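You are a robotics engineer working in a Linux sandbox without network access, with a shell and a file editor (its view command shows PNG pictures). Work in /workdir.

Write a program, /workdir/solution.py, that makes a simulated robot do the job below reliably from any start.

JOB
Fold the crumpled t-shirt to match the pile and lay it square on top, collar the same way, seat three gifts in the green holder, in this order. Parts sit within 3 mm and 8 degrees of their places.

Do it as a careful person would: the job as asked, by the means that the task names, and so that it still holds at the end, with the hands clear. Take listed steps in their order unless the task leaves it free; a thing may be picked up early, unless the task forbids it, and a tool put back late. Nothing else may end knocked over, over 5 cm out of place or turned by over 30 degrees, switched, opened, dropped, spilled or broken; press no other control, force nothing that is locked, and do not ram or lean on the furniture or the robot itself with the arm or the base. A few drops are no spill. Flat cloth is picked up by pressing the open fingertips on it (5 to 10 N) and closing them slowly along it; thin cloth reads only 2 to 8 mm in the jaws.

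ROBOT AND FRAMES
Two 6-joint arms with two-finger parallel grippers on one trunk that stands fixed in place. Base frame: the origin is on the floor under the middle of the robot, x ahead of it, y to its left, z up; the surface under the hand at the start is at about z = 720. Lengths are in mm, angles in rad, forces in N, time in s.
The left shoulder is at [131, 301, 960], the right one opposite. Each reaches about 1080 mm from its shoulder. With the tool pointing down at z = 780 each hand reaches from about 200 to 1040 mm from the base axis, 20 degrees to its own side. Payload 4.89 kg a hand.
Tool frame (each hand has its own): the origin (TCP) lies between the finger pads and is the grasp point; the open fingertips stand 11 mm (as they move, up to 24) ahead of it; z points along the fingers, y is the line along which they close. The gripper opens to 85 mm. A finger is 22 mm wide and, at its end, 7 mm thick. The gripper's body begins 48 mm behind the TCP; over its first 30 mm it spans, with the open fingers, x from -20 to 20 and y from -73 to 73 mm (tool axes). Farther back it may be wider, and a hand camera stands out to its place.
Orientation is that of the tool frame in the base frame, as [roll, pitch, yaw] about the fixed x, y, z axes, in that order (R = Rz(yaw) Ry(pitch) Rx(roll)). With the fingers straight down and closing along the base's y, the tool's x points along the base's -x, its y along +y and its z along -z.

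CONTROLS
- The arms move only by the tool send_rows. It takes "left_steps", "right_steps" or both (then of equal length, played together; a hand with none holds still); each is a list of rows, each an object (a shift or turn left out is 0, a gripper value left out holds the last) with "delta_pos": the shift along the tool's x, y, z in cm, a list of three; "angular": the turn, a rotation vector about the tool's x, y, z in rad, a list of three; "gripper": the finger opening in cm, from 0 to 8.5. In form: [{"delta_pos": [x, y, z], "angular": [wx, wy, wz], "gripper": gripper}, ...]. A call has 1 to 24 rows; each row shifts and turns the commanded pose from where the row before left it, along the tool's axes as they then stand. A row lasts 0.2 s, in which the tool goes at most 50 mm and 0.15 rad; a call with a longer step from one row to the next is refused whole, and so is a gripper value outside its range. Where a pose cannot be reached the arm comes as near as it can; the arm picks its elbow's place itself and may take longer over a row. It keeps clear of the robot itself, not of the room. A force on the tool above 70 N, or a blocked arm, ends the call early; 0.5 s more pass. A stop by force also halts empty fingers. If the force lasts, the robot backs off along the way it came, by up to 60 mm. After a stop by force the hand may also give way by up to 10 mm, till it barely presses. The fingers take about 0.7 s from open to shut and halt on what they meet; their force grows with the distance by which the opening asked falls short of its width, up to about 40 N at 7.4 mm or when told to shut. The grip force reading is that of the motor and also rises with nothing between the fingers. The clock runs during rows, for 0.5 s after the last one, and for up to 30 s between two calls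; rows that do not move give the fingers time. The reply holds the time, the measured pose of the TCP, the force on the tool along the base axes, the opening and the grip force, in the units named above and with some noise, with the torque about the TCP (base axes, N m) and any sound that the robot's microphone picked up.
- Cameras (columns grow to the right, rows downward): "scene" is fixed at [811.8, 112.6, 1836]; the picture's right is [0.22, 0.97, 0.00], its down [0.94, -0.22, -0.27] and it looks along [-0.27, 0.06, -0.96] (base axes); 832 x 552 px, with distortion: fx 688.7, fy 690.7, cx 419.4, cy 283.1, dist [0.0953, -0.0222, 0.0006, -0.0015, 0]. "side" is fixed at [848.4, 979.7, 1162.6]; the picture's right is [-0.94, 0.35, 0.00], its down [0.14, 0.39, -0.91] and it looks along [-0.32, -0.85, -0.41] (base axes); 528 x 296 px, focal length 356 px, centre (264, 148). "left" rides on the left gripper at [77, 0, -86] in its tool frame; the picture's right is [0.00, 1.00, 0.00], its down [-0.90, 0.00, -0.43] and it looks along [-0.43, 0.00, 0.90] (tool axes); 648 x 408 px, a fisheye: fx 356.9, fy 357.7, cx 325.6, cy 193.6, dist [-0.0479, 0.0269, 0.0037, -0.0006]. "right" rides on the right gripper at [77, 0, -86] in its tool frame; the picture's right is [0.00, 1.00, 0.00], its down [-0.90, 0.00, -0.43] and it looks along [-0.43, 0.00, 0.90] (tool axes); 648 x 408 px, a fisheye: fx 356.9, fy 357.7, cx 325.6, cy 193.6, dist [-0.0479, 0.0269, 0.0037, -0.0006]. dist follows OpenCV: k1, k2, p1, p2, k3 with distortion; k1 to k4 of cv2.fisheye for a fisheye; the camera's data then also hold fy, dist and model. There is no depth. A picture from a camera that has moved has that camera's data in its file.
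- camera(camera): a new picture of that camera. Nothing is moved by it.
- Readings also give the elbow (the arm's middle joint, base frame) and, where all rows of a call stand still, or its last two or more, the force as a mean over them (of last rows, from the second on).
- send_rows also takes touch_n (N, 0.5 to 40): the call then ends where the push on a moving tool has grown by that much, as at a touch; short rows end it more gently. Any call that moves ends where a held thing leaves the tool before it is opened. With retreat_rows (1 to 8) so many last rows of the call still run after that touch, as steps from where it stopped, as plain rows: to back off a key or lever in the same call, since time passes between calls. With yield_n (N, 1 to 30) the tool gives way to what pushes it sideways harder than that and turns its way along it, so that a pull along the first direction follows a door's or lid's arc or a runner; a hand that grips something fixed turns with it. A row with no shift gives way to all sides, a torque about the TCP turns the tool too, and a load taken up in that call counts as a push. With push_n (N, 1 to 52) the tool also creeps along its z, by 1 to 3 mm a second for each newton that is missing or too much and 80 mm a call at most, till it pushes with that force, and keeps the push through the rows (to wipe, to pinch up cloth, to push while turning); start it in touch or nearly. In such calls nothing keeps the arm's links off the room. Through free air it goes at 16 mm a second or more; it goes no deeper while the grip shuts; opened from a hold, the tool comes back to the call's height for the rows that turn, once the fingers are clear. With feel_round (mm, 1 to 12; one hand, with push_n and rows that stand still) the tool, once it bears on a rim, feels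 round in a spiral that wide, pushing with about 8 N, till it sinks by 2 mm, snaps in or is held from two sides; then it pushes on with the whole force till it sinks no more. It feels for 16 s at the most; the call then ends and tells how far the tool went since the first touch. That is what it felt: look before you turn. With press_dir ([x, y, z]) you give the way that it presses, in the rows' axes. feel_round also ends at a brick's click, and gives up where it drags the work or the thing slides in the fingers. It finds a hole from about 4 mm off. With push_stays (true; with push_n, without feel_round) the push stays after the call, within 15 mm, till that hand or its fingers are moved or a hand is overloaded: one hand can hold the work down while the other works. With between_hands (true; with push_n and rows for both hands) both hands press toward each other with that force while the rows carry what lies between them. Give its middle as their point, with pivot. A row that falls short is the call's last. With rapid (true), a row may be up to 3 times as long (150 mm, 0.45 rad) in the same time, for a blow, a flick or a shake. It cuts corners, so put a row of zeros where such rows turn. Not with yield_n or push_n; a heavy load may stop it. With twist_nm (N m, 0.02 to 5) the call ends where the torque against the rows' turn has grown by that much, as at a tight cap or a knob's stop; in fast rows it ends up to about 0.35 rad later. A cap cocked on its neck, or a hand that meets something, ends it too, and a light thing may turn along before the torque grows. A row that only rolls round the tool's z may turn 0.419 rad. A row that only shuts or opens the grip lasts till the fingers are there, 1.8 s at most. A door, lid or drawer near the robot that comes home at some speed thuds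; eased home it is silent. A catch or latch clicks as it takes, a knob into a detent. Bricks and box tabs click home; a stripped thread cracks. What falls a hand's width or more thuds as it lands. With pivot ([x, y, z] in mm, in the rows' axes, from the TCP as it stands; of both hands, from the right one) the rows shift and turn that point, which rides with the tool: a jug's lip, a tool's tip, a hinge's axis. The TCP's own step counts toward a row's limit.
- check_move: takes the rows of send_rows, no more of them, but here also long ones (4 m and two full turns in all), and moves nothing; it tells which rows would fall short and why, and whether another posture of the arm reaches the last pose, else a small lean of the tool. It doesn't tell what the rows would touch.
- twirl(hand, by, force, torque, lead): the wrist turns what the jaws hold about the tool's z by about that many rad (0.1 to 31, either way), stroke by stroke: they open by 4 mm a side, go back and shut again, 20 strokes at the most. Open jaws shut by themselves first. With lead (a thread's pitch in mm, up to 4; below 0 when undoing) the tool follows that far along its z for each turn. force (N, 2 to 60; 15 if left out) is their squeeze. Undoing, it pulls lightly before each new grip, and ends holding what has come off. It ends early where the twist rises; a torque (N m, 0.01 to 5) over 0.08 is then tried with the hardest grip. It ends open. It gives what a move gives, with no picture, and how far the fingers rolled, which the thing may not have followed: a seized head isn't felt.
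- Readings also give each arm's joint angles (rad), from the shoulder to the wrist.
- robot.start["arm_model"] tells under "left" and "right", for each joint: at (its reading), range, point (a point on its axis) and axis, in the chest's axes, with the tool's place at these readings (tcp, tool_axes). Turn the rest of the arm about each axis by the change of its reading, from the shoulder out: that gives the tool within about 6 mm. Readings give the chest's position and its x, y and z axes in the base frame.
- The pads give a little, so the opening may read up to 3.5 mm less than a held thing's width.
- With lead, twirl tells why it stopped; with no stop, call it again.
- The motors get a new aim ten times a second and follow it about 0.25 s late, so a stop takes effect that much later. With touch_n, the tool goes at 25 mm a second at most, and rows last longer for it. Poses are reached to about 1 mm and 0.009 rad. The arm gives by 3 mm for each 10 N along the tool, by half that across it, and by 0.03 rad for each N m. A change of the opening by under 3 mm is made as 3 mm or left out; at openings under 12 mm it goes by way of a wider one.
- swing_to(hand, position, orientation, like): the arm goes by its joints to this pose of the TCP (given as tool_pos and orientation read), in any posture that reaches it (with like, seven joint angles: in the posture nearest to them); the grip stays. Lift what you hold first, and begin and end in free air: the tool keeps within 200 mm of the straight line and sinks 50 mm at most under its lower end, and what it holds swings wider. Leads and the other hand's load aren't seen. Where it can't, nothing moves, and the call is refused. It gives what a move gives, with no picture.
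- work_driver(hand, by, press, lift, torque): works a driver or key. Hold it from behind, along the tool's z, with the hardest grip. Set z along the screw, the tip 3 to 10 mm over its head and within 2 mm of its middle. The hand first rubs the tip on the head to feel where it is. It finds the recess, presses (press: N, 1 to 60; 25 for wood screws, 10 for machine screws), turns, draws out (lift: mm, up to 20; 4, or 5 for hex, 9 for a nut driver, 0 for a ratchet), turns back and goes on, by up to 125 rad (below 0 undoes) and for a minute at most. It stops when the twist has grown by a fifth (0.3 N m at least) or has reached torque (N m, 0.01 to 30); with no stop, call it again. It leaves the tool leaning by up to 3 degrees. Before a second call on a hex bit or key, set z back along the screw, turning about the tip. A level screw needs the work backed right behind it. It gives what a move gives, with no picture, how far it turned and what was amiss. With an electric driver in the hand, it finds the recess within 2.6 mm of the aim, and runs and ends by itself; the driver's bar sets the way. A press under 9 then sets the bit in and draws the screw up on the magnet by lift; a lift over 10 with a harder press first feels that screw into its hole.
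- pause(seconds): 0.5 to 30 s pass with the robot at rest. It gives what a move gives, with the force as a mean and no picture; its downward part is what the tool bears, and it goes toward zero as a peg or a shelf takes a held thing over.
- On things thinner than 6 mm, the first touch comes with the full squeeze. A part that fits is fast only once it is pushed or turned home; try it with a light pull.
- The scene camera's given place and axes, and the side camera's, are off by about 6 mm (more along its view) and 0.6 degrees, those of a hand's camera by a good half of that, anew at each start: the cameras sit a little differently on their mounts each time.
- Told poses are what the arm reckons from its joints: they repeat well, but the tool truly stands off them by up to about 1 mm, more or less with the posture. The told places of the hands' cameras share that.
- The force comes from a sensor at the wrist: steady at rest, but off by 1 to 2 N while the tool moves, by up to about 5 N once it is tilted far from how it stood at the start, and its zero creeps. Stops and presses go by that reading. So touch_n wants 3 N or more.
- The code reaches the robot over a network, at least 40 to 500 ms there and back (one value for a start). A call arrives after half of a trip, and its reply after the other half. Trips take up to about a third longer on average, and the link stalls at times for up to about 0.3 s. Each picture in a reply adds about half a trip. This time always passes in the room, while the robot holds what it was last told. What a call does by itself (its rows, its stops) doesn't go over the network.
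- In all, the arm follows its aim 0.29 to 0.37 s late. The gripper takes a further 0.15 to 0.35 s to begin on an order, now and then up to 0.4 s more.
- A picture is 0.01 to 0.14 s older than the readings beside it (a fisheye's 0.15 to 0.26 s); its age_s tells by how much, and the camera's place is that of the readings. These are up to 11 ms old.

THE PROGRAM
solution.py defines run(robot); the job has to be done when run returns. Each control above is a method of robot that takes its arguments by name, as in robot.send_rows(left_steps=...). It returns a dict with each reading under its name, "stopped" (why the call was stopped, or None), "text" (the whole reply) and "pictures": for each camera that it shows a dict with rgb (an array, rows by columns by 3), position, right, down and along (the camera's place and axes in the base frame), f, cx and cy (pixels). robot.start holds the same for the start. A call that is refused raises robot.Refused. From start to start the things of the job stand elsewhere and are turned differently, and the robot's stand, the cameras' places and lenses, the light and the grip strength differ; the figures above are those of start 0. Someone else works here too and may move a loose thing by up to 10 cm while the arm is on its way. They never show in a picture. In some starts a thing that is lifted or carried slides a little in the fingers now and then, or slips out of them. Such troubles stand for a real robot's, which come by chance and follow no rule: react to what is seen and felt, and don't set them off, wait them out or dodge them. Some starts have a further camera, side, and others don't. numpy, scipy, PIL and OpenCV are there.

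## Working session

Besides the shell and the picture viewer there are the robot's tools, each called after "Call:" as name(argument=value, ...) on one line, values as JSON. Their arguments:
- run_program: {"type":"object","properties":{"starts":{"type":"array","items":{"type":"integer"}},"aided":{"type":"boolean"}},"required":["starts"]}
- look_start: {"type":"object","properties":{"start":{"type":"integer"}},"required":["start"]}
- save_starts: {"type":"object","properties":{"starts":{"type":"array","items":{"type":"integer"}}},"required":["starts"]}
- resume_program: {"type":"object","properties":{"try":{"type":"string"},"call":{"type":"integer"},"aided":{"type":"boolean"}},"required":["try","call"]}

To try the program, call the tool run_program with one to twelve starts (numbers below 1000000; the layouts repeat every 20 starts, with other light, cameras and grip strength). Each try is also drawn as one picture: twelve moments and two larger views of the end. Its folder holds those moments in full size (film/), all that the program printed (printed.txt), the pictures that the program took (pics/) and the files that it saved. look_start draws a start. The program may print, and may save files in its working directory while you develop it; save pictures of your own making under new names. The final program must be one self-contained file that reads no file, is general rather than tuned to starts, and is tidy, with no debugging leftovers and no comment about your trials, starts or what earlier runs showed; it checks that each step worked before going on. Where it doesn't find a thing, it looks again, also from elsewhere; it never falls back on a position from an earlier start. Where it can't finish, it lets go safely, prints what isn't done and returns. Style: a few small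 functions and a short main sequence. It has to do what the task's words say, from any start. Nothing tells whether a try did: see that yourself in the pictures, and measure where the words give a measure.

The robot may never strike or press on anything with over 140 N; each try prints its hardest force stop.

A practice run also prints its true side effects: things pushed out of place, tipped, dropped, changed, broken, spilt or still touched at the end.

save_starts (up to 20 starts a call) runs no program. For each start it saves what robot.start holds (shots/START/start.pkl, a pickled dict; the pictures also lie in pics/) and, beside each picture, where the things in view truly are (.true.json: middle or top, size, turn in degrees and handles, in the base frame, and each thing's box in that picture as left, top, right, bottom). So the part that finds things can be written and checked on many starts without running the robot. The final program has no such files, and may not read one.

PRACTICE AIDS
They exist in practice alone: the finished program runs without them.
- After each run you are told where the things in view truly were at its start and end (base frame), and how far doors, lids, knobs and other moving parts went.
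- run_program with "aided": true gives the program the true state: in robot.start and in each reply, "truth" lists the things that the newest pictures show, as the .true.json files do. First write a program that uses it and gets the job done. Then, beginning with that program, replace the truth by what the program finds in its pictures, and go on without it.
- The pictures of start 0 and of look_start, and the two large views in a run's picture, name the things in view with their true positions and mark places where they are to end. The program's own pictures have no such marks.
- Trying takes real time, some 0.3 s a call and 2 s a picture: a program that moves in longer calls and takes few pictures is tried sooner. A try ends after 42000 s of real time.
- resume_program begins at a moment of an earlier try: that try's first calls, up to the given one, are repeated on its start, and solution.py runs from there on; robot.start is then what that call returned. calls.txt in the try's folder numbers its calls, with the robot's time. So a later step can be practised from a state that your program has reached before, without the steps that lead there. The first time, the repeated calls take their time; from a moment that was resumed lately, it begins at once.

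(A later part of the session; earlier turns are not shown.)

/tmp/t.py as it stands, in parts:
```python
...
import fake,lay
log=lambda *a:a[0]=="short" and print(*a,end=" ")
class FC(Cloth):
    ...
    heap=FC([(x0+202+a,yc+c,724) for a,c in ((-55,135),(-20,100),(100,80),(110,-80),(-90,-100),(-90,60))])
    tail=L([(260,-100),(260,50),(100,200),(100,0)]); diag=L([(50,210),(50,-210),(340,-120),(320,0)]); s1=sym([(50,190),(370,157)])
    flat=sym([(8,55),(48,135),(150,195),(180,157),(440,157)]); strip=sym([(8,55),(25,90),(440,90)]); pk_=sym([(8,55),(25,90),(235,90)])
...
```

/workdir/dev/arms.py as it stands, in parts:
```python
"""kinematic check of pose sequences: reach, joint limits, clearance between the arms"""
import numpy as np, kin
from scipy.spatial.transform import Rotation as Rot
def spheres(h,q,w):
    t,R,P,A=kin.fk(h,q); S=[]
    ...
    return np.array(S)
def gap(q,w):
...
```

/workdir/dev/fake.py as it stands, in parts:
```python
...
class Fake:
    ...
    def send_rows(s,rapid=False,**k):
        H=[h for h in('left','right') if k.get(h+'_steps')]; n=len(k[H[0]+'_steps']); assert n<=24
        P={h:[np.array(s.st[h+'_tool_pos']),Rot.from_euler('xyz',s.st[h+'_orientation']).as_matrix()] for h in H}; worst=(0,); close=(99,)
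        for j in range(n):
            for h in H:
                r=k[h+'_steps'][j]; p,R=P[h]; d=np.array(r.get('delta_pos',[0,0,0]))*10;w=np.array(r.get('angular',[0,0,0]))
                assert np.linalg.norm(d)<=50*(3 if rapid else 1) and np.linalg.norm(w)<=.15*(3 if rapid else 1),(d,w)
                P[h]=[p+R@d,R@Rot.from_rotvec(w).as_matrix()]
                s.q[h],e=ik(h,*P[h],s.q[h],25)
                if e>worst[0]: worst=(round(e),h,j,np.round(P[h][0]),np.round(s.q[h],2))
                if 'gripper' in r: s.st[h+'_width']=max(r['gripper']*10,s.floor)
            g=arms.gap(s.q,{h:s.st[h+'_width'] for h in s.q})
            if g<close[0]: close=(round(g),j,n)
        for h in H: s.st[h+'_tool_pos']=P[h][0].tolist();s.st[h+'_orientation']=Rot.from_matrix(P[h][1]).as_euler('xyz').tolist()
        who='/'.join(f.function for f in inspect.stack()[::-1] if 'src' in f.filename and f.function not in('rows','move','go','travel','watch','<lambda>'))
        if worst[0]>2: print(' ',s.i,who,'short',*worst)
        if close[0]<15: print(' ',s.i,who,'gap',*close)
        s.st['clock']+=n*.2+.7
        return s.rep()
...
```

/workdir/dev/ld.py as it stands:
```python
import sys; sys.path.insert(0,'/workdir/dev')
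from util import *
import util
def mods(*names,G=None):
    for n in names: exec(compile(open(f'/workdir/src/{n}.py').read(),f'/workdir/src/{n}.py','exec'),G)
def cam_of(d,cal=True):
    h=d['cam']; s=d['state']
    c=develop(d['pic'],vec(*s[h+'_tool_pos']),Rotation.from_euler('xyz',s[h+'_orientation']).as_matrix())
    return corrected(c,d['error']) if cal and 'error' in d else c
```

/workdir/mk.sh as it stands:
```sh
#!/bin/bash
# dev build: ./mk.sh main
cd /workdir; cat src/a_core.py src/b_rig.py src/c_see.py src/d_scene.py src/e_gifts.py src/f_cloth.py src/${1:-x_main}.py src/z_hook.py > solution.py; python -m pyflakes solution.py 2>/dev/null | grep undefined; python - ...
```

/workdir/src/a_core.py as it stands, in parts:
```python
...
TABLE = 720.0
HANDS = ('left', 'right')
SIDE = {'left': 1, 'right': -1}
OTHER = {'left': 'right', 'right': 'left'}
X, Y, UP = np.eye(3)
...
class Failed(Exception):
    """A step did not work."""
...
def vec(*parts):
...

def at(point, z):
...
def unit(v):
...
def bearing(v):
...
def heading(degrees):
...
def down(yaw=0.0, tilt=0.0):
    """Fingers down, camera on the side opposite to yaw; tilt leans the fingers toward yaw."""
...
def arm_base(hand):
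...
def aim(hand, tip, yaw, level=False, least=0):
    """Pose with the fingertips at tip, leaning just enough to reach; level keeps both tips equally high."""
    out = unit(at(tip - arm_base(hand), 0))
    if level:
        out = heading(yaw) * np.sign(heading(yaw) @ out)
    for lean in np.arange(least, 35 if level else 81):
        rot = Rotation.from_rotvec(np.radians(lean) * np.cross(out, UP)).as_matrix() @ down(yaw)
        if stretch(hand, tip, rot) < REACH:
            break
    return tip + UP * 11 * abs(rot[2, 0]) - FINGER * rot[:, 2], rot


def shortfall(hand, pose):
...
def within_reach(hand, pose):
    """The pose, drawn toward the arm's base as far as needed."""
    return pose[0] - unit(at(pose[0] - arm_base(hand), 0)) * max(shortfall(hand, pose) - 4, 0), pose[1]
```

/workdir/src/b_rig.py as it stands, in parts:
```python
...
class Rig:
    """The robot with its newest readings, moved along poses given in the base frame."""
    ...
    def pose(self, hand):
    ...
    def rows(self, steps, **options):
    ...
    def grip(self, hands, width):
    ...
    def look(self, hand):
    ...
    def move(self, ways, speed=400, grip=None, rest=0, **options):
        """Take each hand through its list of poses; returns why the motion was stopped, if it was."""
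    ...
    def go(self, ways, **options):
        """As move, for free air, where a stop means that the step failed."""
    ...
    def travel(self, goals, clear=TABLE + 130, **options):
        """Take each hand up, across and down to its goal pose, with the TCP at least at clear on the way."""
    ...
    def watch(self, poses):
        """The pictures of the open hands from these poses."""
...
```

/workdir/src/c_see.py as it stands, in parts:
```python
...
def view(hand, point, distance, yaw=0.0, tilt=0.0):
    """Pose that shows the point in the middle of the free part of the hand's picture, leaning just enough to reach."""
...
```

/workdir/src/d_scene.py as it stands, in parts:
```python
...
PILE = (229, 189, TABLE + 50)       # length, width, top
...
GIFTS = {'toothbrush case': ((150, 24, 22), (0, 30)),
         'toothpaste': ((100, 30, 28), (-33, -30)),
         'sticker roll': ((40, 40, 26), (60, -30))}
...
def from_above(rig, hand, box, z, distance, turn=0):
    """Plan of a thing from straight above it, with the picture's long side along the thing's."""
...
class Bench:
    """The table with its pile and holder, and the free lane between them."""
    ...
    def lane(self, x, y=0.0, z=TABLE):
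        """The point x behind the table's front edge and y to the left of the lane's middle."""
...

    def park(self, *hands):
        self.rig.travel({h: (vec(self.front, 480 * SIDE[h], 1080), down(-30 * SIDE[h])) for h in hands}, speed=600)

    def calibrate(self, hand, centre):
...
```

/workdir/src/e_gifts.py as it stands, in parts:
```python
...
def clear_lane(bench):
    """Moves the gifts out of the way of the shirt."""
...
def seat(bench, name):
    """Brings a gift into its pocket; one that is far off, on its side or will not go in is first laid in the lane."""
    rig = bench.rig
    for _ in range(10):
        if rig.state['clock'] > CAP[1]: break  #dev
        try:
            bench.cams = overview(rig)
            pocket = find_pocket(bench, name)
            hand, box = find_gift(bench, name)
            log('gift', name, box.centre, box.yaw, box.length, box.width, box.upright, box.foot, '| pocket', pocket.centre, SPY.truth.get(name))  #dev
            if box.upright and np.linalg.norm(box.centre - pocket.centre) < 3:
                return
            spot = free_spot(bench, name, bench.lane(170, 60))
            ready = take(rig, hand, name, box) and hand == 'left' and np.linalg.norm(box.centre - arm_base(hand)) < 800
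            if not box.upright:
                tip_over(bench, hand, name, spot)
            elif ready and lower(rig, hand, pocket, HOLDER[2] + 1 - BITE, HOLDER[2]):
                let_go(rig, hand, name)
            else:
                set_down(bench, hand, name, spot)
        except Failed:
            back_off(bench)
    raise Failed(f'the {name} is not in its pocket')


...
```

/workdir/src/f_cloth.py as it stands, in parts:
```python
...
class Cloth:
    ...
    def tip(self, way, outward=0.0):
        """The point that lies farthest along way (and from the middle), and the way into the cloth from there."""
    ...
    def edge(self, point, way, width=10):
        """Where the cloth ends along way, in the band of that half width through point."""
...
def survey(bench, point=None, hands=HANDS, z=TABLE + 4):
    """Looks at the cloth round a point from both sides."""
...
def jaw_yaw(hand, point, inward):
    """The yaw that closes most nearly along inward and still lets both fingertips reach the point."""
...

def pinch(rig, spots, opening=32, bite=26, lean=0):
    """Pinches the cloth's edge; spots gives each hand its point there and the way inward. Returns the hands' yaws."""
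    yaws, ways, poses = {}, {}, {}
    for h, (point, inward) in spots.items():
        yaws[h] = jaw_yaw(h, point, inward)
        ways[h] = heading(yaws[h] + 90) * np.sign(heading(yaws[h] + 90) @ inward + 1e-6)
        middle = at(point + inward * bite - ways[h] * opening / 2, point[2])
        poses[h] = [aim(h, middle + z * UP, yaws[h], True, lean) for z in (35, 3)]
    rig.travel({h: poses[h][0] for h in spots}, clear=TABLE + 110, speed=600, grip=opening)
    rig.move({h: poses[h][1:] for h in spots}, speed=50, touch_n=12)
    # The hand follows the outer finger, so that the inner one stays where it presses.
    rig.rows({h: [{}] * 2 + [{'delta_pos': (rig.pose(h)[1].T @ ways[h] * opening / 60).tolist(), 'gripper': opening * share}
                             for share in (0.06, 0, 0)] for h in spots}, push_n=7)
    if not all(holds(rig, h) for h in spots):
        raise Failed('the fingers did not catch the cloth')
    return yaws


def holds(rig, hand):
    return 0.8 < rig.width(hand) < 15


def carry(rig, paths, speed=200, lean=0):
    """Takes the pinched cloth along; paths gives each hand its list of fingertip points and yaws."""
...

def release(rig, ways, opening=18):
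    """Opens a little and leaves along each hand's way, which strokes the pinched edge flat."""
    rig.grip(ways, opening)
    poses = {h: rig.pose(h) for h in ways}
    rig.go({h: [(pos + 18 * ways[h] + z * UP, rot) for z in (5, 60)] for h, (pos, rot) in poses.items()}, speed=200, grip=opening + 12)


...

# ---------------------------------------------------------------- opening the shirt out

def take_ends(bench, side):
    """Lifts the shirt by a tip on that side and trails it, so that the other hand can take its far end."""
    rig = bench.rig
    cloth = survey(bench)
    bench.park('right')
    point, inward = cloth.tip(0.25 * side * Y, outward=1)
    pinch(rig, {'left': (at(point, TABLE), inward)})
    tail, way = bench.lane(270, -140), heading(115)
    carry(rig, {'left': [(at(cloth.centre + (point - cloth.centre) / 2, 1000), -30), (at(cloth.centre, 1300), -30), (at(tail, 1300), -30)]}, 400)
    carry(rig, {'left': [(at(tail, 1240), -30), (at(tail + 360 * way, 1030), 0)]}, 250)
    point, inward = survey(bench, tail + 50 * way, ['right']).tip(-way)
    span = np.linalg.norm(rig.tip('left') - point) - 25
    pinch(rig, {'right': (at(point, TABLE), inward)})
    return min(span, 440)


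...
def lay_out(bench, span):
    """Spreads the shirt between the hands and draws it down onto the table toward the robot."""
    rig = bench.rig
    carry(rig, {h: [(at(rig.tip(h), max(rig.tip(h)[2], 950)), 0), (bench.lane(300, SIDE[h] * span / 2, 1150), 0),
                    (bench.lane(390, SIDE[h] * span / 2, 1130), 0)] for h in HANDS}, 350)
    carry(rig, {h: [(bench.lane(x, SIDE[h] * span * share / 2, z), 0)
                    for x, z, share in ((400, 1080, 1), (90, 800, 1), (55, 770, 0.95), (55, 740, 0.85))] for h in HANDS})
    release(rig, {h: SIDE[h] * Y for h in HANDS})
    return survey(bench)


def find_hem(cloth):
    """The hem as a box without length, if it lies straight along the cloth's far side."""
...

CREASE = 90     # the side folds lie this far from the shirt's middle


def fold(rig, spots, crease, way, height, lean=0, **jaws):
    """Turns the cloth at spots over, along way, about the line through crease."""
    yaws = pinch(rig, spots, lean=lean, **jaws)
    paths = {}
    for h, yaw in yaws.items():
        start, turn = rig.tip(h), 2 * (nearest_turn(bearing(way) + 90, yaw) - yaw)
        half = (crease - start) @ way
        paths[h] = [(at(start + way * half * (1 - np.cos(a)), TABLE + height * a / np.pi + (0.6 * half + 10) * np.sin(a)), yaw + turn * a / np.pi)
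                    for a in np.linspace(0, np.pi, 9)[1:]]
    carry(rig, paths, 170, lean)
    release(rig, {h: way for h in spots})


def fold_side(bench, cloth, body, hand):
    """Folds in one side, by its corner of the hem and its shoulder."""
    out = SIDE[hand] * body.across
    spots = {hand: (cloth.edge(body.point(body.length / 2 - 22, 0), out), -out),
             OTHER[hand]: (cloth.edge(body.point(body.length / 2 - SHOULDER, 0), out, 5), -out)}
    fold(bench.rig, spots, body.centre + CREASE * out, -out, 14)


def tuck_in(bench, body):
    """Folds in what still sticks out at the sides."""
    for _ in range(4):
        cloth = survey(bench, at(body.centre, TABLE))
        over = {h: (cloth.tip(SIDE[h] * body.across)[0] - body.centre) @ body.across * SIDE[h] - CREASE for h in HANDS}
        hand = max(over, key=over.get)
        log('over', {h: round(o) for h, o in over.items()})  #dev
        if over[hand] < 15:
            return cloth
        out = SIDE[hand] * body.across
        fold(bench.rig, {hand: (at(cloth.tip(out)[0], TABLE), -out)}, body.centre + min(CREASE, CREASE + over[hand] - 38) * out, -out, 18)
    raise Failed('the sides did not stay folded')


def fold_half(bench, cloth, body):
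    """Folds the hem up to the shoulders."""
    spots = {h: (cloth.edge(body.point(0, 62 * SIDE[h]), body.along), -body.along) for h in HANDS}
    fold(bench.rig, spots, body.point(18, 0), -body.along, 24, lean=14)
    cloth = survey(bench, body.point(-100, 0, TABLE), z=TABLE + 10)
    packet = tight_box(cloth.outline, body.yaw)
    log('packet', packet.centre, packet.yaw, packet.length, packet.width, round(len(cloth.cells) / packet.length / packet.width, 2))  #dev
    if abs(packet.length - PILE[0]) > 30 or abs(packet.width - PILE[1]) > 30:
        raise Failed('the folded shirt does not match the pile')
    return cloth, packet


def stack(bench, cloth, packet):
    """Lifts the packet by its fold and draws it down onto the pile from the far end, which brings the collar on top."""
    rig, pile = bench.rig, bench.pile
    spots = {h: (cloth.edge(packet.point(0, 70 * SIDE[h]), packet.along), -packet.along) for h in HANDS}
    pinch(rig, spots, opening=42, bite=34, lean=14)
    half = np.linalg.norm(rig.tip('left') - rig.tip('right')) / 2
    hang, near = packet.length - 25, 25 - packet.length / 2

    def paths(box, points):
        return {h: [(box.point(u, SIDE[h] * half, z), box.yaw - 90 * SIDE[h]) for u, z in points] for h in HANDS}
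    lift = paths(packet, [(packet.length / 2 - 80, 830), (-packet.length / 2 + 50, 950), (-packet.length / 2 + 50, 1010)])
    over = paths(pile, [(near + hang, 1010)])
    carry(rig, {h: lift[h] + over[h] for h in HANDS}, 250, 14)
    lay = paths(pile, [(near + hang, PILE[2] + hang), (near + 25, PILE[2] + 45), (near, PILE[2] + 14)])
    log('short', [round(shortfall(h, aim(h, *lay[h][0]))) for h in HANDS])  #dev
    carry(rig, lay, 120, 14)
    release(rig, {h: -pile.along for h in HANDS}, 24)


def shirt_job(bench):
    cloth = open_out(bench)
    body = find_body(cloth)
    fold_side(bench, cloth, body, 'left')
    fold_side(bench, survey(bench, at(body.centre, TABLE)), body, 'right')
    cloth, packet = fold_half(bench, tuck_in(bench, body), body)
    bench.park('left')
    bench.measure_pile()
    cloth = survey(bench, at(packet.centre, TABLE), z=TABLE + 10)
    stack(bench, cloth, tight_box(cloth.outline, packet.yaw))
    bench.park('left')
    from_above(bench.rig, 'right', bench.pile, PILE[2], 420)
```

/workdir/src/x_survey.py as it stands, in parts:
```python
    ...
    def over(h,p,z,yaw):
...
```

View /workdir/runs/010_start74/film.png

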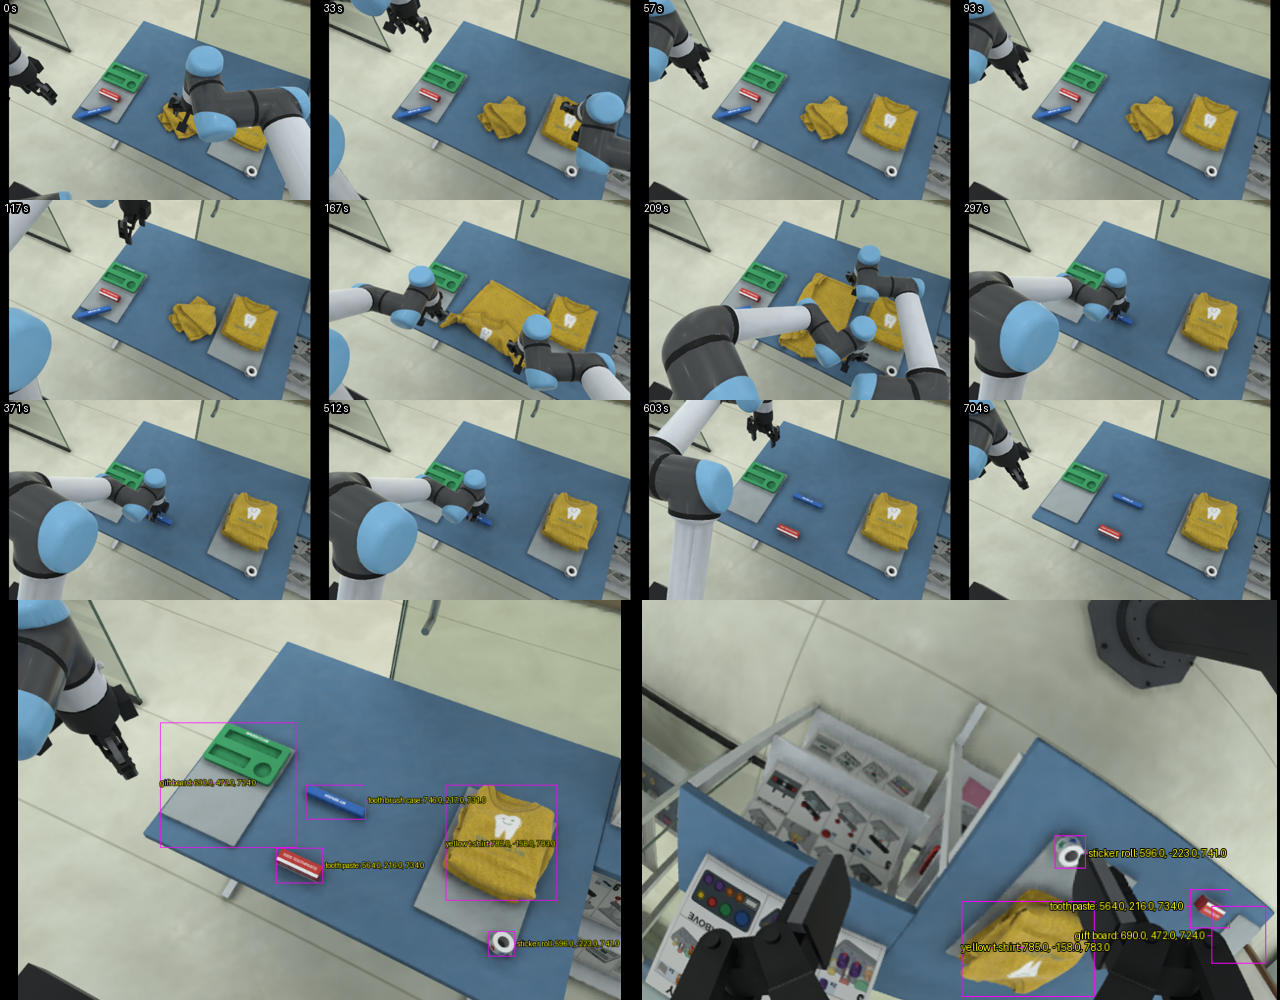

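```bash
cd /workdir; cat > /tmp/g.py <<'E'
exec(open('/workdir/dev/cl.py').read())
import arms,kin
def G(L,R,w=32):
    q={}
    for h,p in (('left',L),('right',R)):
        q0=None
        for k in range(3): q0,e=kin.ik(h,*p,q0)
        q[h]=q0
    return round(arms.gap(q,{h:w for h in q}))
def side(front,mid,sh,lean,zs=(0,35,90),v=157,hand='left'):
    out=[]; s=SIDE[hand]
    for z in zs:
        P={}
        for h,p in ((hand,vec(front+422,mid+s*137,720+z)),(OTHER[hand],vec(front+444-sh,mid+s*(v-10),720+z))):
            yaw=jaw_yaw(h,at(p,720),-s*Y); P[h]=aim(h,p,yaw,True,lean[h!=hand])
        out.append(G(P['left'],P['right']))
    return out
for lean in ((0,0),(25,0),(25,25),(32,32),(32,15)):
    print(lean,'60',side(537,125,365,lean),'74',side(481,164,365,lean),'107',side(528,-3,300,lean,v=185),'113',side(535,68,300,lean,v=195),'113R',side(535,68,300,lean,v=195,hand='right'),'11R',side(537,-81,365,lean,hand='right'),'12',side(537,131,365,lean))
for z in (794,810): print('63',G(aim('left',vec(606,230,1030),0),aim('right',vec(641,158,z-24),0)))
for z in (840,880): print('105',G(aim('left',vec(548,318,1031),0),aim('right',vec(612,258,z-24),0)))
E
python /tmp/g.py; grep -h 'fold_side/fold/pinch' runs/010_start74/log.txt runs/010_start113/log.txt | cut -c1-150; sed -n '/110/p' runs/010_start60/calls.txt | head -3
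```

```text
(0, 0) 60 [36, 37, 36] 74 [34, 29, 22] 107 [43, 43, 43] 113 [17, 16, 16] 113R [36, 36, 32] 11R [53, 54, 53] 12 [34, 35, 34]
(25, 0) 60 [36, 35, 35] 74 [25, 24, 24] 107 [-11, -11, -11] 113 [-6, -3, 4] 113R [-9, -9, -9] 11R [48, 48, 47] 12 [34, 33, 33]
(25, 25) 60 [67, 59, 48] 74 [76, 68, 53] 107 [62, 60, 56] 113 [31, 27, 22] 113R [65, 65, 65] 11R [80, 73, 65] 12 [65, 57, 46]
(32, 32) 60 [82, 73, 60] 74 [69, 59, 48] 107 [49, 49, 49] 113 [40, 35, 27] 113R [51, 51, 51] 11R [93, 86, 75] 12 [80, 71, 58]
(32, 15) 60 [40, 38, 36] 74 [40, 34, 26] 107 [7, 7, 7] 113 [8, 8, 8] 113R [9, 9, 9] 11R [55, 53, 53] 12 [38, 36, 34]
63 -9
63 -13
105 4
105 4
#106 shirt_job/fold_side/fold/pinch T1722 c194.1  L[900 300 780] F[0 0 -0] w31.6 g0 R[557 350 778] F[-0 1 0] w32.4 g0
#107 shirt_job/fold_side/fold/pinch T1728 c196.3  L[902 299 748] F[1 -0 0] w31.6 g0 R[557 352 751] F[-1 -1 6] w32.4 g1
#108 shirt_job/fold_side/fold/pinch T1742 c198.1  L[902 284 746] F[0 2 6] w2.3 g45 R[557 334 747] F[-0 1 2] w2.3 g34
#115 shirt_job/fold_side/fold/pinch T1793 c209.2  L[564 -47 779] F[0 0 -0] w31.6 g0 R[901 30 782] F[0 1 0] w31.6 g0
#116 shirt_job/fold_side/fold/pinch T1799 c211.4  L[564 -49 747] F[0 0 0] w31.6 g0 R[901 28 748] F[-0 0 0] w31.6 g0
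#117 shirt_job/fold_side/fold/pinch T1815 c213.8  L[564 -34 746] F[0 0 8] w2.3 g5 R[902 44 748] F[0 -1 7] w3.1 g45
#129 shirt_job/fold_side/fold/pinch T1839 c274.4  L[955 211 779] F[0 -1 1] w32.4 g0 R[680 249 778] F[-0 0 0] w32.0 g0
#130 shirt_job/fold_side/fold/pinch T1847 c276.8  L[955 211 747] F[0 -0 0] w32.4 g0 R[679 251 751] F[-1 -0 6] w32.4 g1
#131 shirt_job/fold_side/fold/pinch T1868 c279.6  L[956 195 746] F[-0 2 8] w2.9 g46 R[679 233 748] F[0 -0 3] w4.3 g16
#138 shirt_job/fold_side/fold/pinch T1925 c292.8  L[678 -112 778] F[-0 0 0] w32.0 g0 R[953 -73 781] F[1 -0 0] w32.4 g0
#139 shirt_job/fold_side/fold/pinch T1934 c295.3  L[679 -113 748] F[0 -0 2] w32.0 g0 R[951 -73 749] F[0 0 -0] w32.4 g0
#140 shirt_job/fold_side/fold/pinch T1952 c297.3  L[680 -97 748] F[-0 -2 6] w3.2 g46 R[953 -57 747] F[0 -2 7] w2.9 g46
110 210.3 s send_rows
```

```bash
cd /workdir; python - <<'E'
p='src/a_core.py'; s=open(p).read()
s=s.replace("np.arange(least, 35 if level else 81)","np.arange(least, 35 if level else 70)")
s=s.replace("max(shortfall(hand, pose) - 4, 0)","max(shortfall(hand, pose) - 8, 0)")
open(p,'w').write(s)
p='src/e_gifts.py'; s=open(p).read()
s=s.replace("np.linalg.norm(box.centre - arm_base(hand)) < 800","np.linalg.norm(box.centre - at(arm_base(hand), 0)) < 800")
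open(p,'w').write(s)
p='src/f_cloth.py'; s=open(p).read()
a=s.index("def pinch("); b=s.index("def holds(")
s=s[:a]+'''def pinch(rig, spots, opening=32, depth=10, askew=0, follow=1, lean=0):
    """Pinches the cloth's edge; spots gives each hand its point there and the way inward. Returns the hands' yaws."""
    yaws, ways, poses = {}, {}, {}
    for h, (point, inward) in spots.items():
        yaws[h] = jaw_yaw(h, point, heading(bearing(inward) + askew))
        ways[h] = heading(yaws[h] + 90) * (heading(yaws[h] + 90) @ inward) * follow
        middle, back = at(point + depth * inward, point[2]), 60 * unit(at(arm_base(h) - point, 0))
        poses[h] = [aim(h, middle + offset, yaws[h], True, lean) for offset in (back + 90 * UP, 35 * UP, 3 * UP)]
    rig.go({h: [(at(rig.pose(h)[0], max(rig.pose(h)[0][2], TABLE + 110)), rig.pose(h)[1])] + poses[h][:2] for h in spots},
           speed=550, grip=opening, rest=2)
    rig.move({h: poses[h][2:] for h in spots}, speed=50, touch_n=12)
    # The hand follows the outer finger, so that the inner one stays where it presses.
    rig.rows({h: [{}] * 2 + [{'delta_pos': (rig.pose(h)[1].T @ ways[h] * opening / 60).tolist(), 'gripper': opening * share}
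                             for share in (0.06, 0, 0)] + [{}] for h in spots}, push_n=7)
    if not all(holds(rig, h) for h in spots):
        rig.look(list(spots)[0])  #dev
        raise Failed('the fingers did not catch the cloth')
    return yaws


'''+s[b:]
a=s.index("def release("); b=s.index("# ---------------------------------------------------------------- opening")
s=s[:a]+'''def release(rig, ways, opening=18, stroke=30):
    """Opens a little and leaves along each hand's way, which strokes the pinched edge flat."""
    rig.grip(ways, opening)
    poses = {h: rig.pose(h) for h in ways}
    rig.go({h: [(pos + stroke * ways[h] + z * UP, rot) for z in (6, 60)] for h, (pos, rot) in poses.items()}, speed=200, grip=opening + 6)


def drop_in_lane(bench):
    """Parts the hands and lays whatever cloth they still hold in the middle of the lane."""
    rig = bench.rig
    holding = [h for h in HANDS if holds(rig, h) and rig.tip(h)[2] > TABLE + 20][:1]
    empty = [h for h in HANDS if h not in holding]
    rig.grip(empty, 30)
    for h in empty:
        pos, rot = rig.pose(h)
        rig.move({h: [(pos + 30 * UP, rot)]})
        rig.move({h: [(pos + 40 * UP + 120 * unit(at(bench.rest(h)[0] - pos, 0)), rot)]})
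    bench.park(*empty)
    for h in holding:
        rig.move({h: [aim(h, at(rig.tip(h), 1250), 0)] +
                  [aim(h, bench.lane(x, y * SIDE[h], z), 0) for x, y, z in ((330, -100, 1250), (330, -100, 1150), (90, 130, 780))]})
        rig.grip([h], 40)


'''+s[b:]
s=s.replace('''    pinch(rig, {'left': (at(point, TABLE), inward)})
    tail,''','''    pinch(rig, {'left': (at(point, TABLE), inward)}, **next_variant())
    tail,''')
s=s.replace('''    pinch(rig, {'right': (at(point, TABLE), inward)})
''','''    log('span', span)  #dev
    if span < 350:
        raise Failed('the shirt does not hang by a corner')
    pinch(rig, {'right': (at(point, TABLE), inward)})
''')
s=s.replace("    release(rig, {h: SIDE[h] * Y for h in HANDS})\n    return survey(bench)\n\n\ndef find_hem","    release(rig, {h: SIDE[h] * Y for h in HANDS}, stroke=15)\n    return survey(bench)\n\n\ndef find_hem")
s=s.replace('''    fold(bench.rig, spots, body.centre + CREASE * out, -out, 14)''','''    fold(bench.rig, spots, {hand: body.centre + HEM_CREASE * out, OTHER[hand]: body.centre + CREASE * out}, -out, 14, lean=25)''')
s=s.replace("def fold(rig, spots, crease, way","def fold(rig, spots, creases, way").replace("half = (crease - start) @ way","half = (creases[h] - start) @ way")
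s=s.replace("about the line through crease","about each hand's point on the crease")
s=s.replace("body.centre + min(CREASE, CREASE + over[hand] - 38) * out, -out, 18)","{hand: body.centre + min(CREASE, CREASE + over[hand] - 38) * out}, -out, 18)")
s=s.replace("fold(bench.rig, spots, body.point(18, 0), -body.along, 24, lean=14)","fold(bench.rig, spots, dict.fromkeys(HANDS, body.point(HALF, 0)), -body.along, 24, lean=14)")
a=s.index("def stack("); b=s.index("def shirt_job")
s=s[:a]+'''def stack(bench, cloth, packet):
    """Lifts the packet by its fold and draws it down onto the pile from the far end, which brings the collar on top."""
    rig, pile = bench.rig, bench.pile
    spots = {h: (cloth.edge(packet.point(0, 70 * SIDE[h]), packet.along), -packet.along) for h in HANDS}
    pinch(rig, spots, opening=STACK[0], depth=STACK[1], lean=14)
    half = np.linalg.norm(rig.tip('left') - rig.tip('right')) / 2
    hang, near = packet.length - 25, 25 - packet.length / 2

    def held(box, u, z, tilt=0.0):
        """Both hands' places; tilt swings the top of the hanging packet to the left."""
        return {h: (box.point(u, hang * np.sin(tilt) + SIDE[h] * half * np.cos(tilt), z - SIDE[h] * half * np.sin(tilt)),
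                    box.yaw - 90 * SIDE[h]) for h in HANDS}

    def paths(*places):
        return {h: [place[h] for place in places] for h in HANDS}
    for far, tilt in [(near + hang + 6 - min(k, 14), 0.005 * max(k - 6, 0)) for k in range(70)]:
        if shortfall('left', aim('left', *held(pile, far, 980, tilt)['left'])) < 8:
            break
    log('far', far, 'tilt', np.degrees(tilt), 'hang', hang, 'half', half)  #dev
    carry(rig, paths(held(packet, packet.length / 2 - 80, 830), held(packet, 50 - packet.length / 2, 950),
                     held(packet, 50 - packet.length / 2, 1010), held(pile, far, PILE[2] + hang + 40, tilt)), 250, 14)
    rig.look('right')  #dev
    carry(rig, paths(held(pile, far, PILE[2] + hang - 8, tilt), held(pile, near + 45, PILE[2] + 40, tilt / 5),
                     held(pile, near, PILE[2] + 14)), 120, 14)
    release(rig, {h: -pile.along for h in HANDS}, 24, 36)


'''+s[b:]
s=s.replace("CREASE = 90 ","CREASE = 91 ")
s=s.replace("    from_above(bench.rig, 'right', bench.pile, PILE[2], 420)","    from_above(bench.rig, 'right', bench.pile, PILE[2], 420)\n    bench.rig.watch({'right': view('right', at(bench.pile.centre, 780), 300, 0, 55)})  #dev\n    bench.park('right'); bench.rig.watch({'left': view('left', at(bench.pile.centre, 780), 330, -80, 55)})  #dev")
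open(p,'w').write(s)
p='src/d_scene.py'; s=open(p).read()
s=s.replace('''    def park(self, *hands):
        self.rig.travel({h: (vec(self.front, 480 * SIDE[h], 1080), down(-30 * SIDE[h])) for h in hands}, speed=600)
''','''    def rest(self, hand):
        return vec(self.front, 480 * SIDE[hand], 1080), down(-30 * SIDE[hand])

    def park(self, *hands):
        self.rig.travel({h: self.rest(h) for h in hands}, speed=600)
''')
open(p,'w').write(s)
E
cat > src/x_main.py <<'E'


VARIANTS = [dict(askew=-47, opening=26, depth=5, follow=0), dict(askew=90, opening=36, depth=12, follow=0), dict(askew=0, opening=32, depth=20, follow=0),
            dict(askew=90, opening=26, depth=8, follow=0), dict(askew=0, opening=44, depth=16, follow=1), dict(askew=90, opening=44, depth=16, follow=0)]
PLAN = {120: (0, 80, 42), 121: (1, 80, 42), 123: (2, 80, 36), 126: (3, 72, 42), 131: (4, 80, 42), 134: (5, 72, 36), 137: (1, 72, 42), 122: (3, 80, 50),
        139: (5, 72, 42), 127: (2, 80, 42), 133: (4, 72, 50), 138: (0, 91, 42)}
TRIED = []
def next_variant():
    k = (PLAN[SPY.number][0] + len(TRIED)) % 6; TRIED.append(k); log('variant', k); return VARIANTS[k]


def run(robot):
    global SHOULDER, CAP, HEM_CREASE, HALF, STACK
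    SHOULDER, HALF = 360, 18
    _, HEM_CREASE, o = PLAN[SPY.number]; STACK = o, o / 2 - 8
    rig = Rig(robot)
    CAP = [1e9, 1e9]
    bench = Bench(rig)
    log('mid', bench.mid, 'front', bench.front, 'pile', bench.pile.centre, bench.pile.yaw, 'plan', PLAN[SPY.number])
    clear_lane(bench)
    CAP[0] = rig.state['clock'] + 100
    try:
        shirt_job(bench)
    except Failed as e:
        print(e)
        drop_in_lane(bench)
    CAP[1] = rig.state['clock'] + 420
    for name in GIFTS:
        try:
            seat(bench, name)
        except Failed as e:
            print(e)
    bench.park(*HANDS)
E
./mk.sh; sed -i 's/^CAP=.*/CAP=[1e9,1e9];SHOULDER=360;HALF=18;HEM_CREASE=80;STACK=42,13;next_variant=lambda:dict(askew=90)/; s/a\[0\]=="short"/a[0]=="far"/' /tmp/t.py; sed -i 's/if close\[0\]<15/if close[0]<28/' dev/fake.py; sed -i 's/print(\*a,end=" ")/print(*[round(x) if isinstance(x,float) else x for x in a],end=" ")/; s/tail=L(\[(260,-100),(260,50)/tail=L([(260,-150),(260,50)/' /tmp/t.py; python /tmp/t.py 360 | cut -c1-150
```

```text
far 120 tilt 0 hang 202 half 70 0 front 525.0 mid 124 yc 106.0 clock 161
far 120 tilt 0 hang 202 half 70 1 front 425.0 mid -66 yc -94.0 clock 161
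far 120 tilt 0 hang 202 half 70 2 front 475.0 mid 14 yc -45.0 clock 160
far 120 tilt 0 hang 202 half 70 3 front 475.0 mid 47 yc 6.0 clock 161
far 120 tilt 0 hang 202 half 70 4 front 525.0 mid 40 yc 6.0 clock 161
far 120 tilt 0 hang 202 half 70 5 front 425.0 mid 130 yc 106.0 clock 161
far 120 tilt 0 hang 202 half 70 6 front 525.0 mid 78 yc 5.0 clock 161
far 106 tilt 7 hang 202 half 70 7 front 525.0 mid -3 yc -45.0 clock 161
far 120 tilt 0 hang 202 half 70 8 front 525.0 mid 13 yc -45.0 clock 161
far 120 tilt 0 hang 202 half 70 9 front 475.0 mid 6 yc -45.0 clock 160
far 120 tilt 0 hang 202 half 70 10 front 475.0 mid 145 yc 105.0 clock 161
far 106 tilt 18 hang 202 half 70 11 front 525.0 mid -81 yc -95.0 clock 161
far 120 tilt 0 hang 202 half 70 12 front 525.0 mid 131 yc 106.0 clock 161
far 120 tilt 0 hang 202 half 70 13 front 525.0 mid 68 yc 5.0 clock 161
far 120 tilt 0 hang 202 half 70 14 front 475.0 mid 163 yc 105.0 clock 161
far 120 tilt 0 hang 202 half 70 15 front 525.0 mid 40 yc 5.0 clock 161
far 120 tilt 0 hang 202 half 70 16 front 425.0 mid -80 yc -95.0 clock 162
far 106 tilt 17 hang 202 half 70 17 front 425.0 mid -84 yc -95.0 clock 162
far 120 tilt 0 hang 202 half 70 18 front 525.0 mid 80 yc 55.0 clock 161
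far 106 tilt 4 hang 202 half 70 19 front 525.0 mid -29 yc -95.0 clock 161
```

```bash
cd /workdir; ls; ls runs | tail -20; wc -l src/*.py solution.py; cat mk.sh
```

```text
dev
mk.sh
pics
runs
shots
solution.py
src
start0
view
009_start40
009_start41
009_start43
009_start46
009_start50
009_start51
009_start54
009_start57
010_start105
010_start107
010_start113
010_start118
010_start60
010_start61
010_start63
010_start66
010_start71
010_start74
010_start77
010_start82
   81 src/a_core.py
   79 src/b_rig.py
  135 src/c_see.py
  186 src/d_scene.py
  145 src/e_gifts.py
  298 src/f_cloth.py
   14 src/x_gifts.py
   33 src/x_main.py
   16 src/x_survey.py
   52 src/z_hook.py
 1009 solution.py
 2048 total
#!/bin/bash
# dev build: ./mk.sh main
cd /workdir; cat src/a_core.py src/b_rig.py src/c_see.py src/d_scene.py src/e_gifts.py src/f_cloth.py src/${1:-x_main}.py src/z_hook.py > solution.py; python -m pyflakes solution.py 2>/dev/null | grep undefined; python -c "compile(open('solution.py').read(),'s','exec')"
```

```bash
cd /workdir; cat src/a_core.py src/b_rig.py
```

```text
"""Fold a crumpled t-shirt onto its pile, then seat three gifts in the green holder."""
import cv2
import numpy as np
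from scipy.optimize import least_squares
from scipy.spatial.transform import Rotation, Slerp

TABLE = 720.0
HANDS = ('left', 'right')
SIDE = {'left': 1, 'right': -1}
OTHER = {'left': 'right', 'right': 'left'}
X, Y, UP = np.eye(3)
FINGER = 24.0       # the shut fingertips stand this far ahead of the TCP
REACH = 803.0       # the longest span asked of upper arm and forearm


class Failed(Exception):
    """A step did not work."""


# ---------------------------------------------------------------- geometry

def vec(*parts):
    return np.array(parts, float)


def at(point, z):
    return vec(point[0], point[1], z)


def unit(v):
    return v / max(np.linalg.norm(v), 1e-9)


def bearing(v):
    return np.degrees(np.arctan2(v[1], v[0]))


def heading(degrees):
    return vec(np.cos(np.radians(degrees)), np.sin(np.radians(degrees)), 0)


def nearest_turn(angle, wish, period=180):
    return wish + (angle - wish + period / 2) % period - period / 2


def down(yaw=0.0, tilt=0.0):
    """Fingers down, camera on the side opposite to yaw; tilt leans the fingers toward yaw."""
    return Rotation.from_euler('ZY', [yaw, -tilt], degrees=True).as_matrix() @ np.diag([-1., 1., -1.])


def arm_base(hand):
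    return vec(60, 420 * SIDE[hand], 960)


def stretch(hand, tip, rot):
    """How far upper arm and forearm must span to put the fingertips at tip; 817 mm is straight."""
    wrist = tip - 266 * rot[:, 2] - arm_base(hand)
    out = unit(at(wrist, 0))
    link = unit(np.cross(rot[:, 2], np.cross(UP, out)))
    return np.linalg.norm(out * np.sqrt(max(wrist @ out, 134)**2 - 133**2) + UP * wrist[2] - 100 * link)


def aim(hand, tip, yaw, level=False, least=0):
    """Pose with the fingertips at tip, leaning just enough to reach; level keeps both tips equally high."""
    out = unit(at(tip - arm_base(hand), 0))
    if level:
        out = heading(yaw) * np.sign(heading(yaw) @ out)
    for lean in np.arange(least, 35 if level else 70):
        rot = Rotation.from_rotvec(np.radians(lean) * np.cross(out, UP)).as_matrix() @ down(yaw)
        if stretch(hand, tip, rot) < REACH:
            break
    return tip + UP * 11 * abs(rot[2, 0]) - FINGER * rot[:, 2], rot


def shortfall(hand, pose):
    return stretch(hand, pose[0] + FINGER * pose[1][:, 2], pose[1]) - REACH


def within_reach(hand, pose):
    """The pose, drawn toward the arm's base as far as needed."""
    return pose[0] - unit(at(pose[0] - arm_base(hand), 0)) * max(shortfall(hand, pose) - 8, 0), pose[1]


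# ---------------------------------------------------------------- the robot

class Rig:
    """The robot with its newest readings, moved along poses given in the base frame."""

    def __init__(self, robot):
        self.robot = robot
        self.state = robot.start
        self.error = {hand: np.zeros(6) for hand in HANDS}

    def pose(self, hand):
        rot = Rotation.from_euler('xyz', self.state[hand + '_orientation']).as_matrix()
        return vec(*self.state[hand + '_tool_pos']), rot

    def tip(self, hand):
        pos, rot = self.pose(hand)
        return pos + FINGER * rot[:, 2] - UP * 11 * abs(rot[2, 0])

    def width(self, hand):
        return self.state[hand + '_width']

    def rows(self, steps, **options):
        self.state = self.robot.send_rows(**{h + '_steps': s for h, s in steps.items()}, **options)
        return self.state['stopped']

    def grip(self, hands, width):
        return self.rows({h: [{'gripper': width / 10}] for h in hands})

    def look(self, hand):
        cam = self.robot.camera(camera=hand)['pictures'][hand]
        return corrected(develop(cam, *self.pose(hand)), self.error[hand])

    def move(self, ways, speed=400, grip=None, rest=0, **options):
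        """Take each hand through its list of poses; returns why the motion was stopped, if it was."""
        points = {h: np.array([p for p, _ in [self.pose(h)] + way]) for h, way in ways.items()}
        turns = {h: Rotation.from_matrix([r for _, r in [self.pose(h)] + way]) for h, way in ways.items()}
        legs = [np.maximum(np.linalg.norm(np.diff(points[h], axis=0), axis=1),
                           340 * (turns[h][:-1].inv() * turns[h][1:]).magnitude()) for h in ways]
        knots = np.r_[0, np.cumsum(np.max(legs, axis=0) + 1e-3)]
        count = int(np.ceil(knots[-1] / (0.2 * speed)))
        count += 2 * (count > 1)
        ease = np.minimum(np.minimum(np.arange(count), np.arange(count)[::-1]) + 1, 3)
        marks = np.minimum(np.cumsum(ease) / ease.sum(), 1) * knots[-1]
        if np.diff(np.r_[0, marks]).max() > 48:
            options['rapid'] = True
        for part in np.array_split(np.r_[marks, [marks[-1]] * rest], (count + rest + 23) // 24):
            steps = {}
            for h in ways:
                spots = np.stack([np.interp(part, knots, axis) for axis in points[h].T], 1)
                poses = [self.pose(h)] + [within_reach(h, pose) for pose in zip(spots, Slerp(knots, turns[h])(part).as_matrix())]
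                steps[h] = [{'delta_pos': (r.T @ (q - p) / 10).tolist(),
                             'angular': Rotation.from_matrix(r.T @ s).as_rotvec().tolist(),
                             **({} if grip is None else {'gripper': grip / 10})}
                            for (p, r), (q, s) in zip(poses, poses[1:])]
            stopped = self.rows(steps, **options)
            if stopped:
                return stopped
            if any(np.linalg.norm(self.pose(h)[0] - points[h][-1]) > 12 for h in ways) and part[-1] == marks[-1]:
                return 'fell short'
        return None

    def go(self, ways, **options):
        """As move, for free air, where a stop means that the step failed."""
        stopped = self.move(ways, **options)
        if stopped:
            raise Failed(f'a motion was stopped: {stopped}')

    def travel(self, goals, clear=TABLE + 130, **options):
        """Take each hand up, across and down to its goal pose, with the TCP at least at clear on the way."""
        def raised(pose):
            return at(pose[0], max(pose[0][2], clear)), pose[1]
        self.go({h: [raised(self.pose(h)), raised(goal), goal] for h, goal in goals.items()}, rest=3, **options)

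    def watch(self, poses):
        """The pictures of the open hands from these poses."""
        self.travel(poses, speed=600, grip=85)
        return [self.look(hand) for hand in poses]
```

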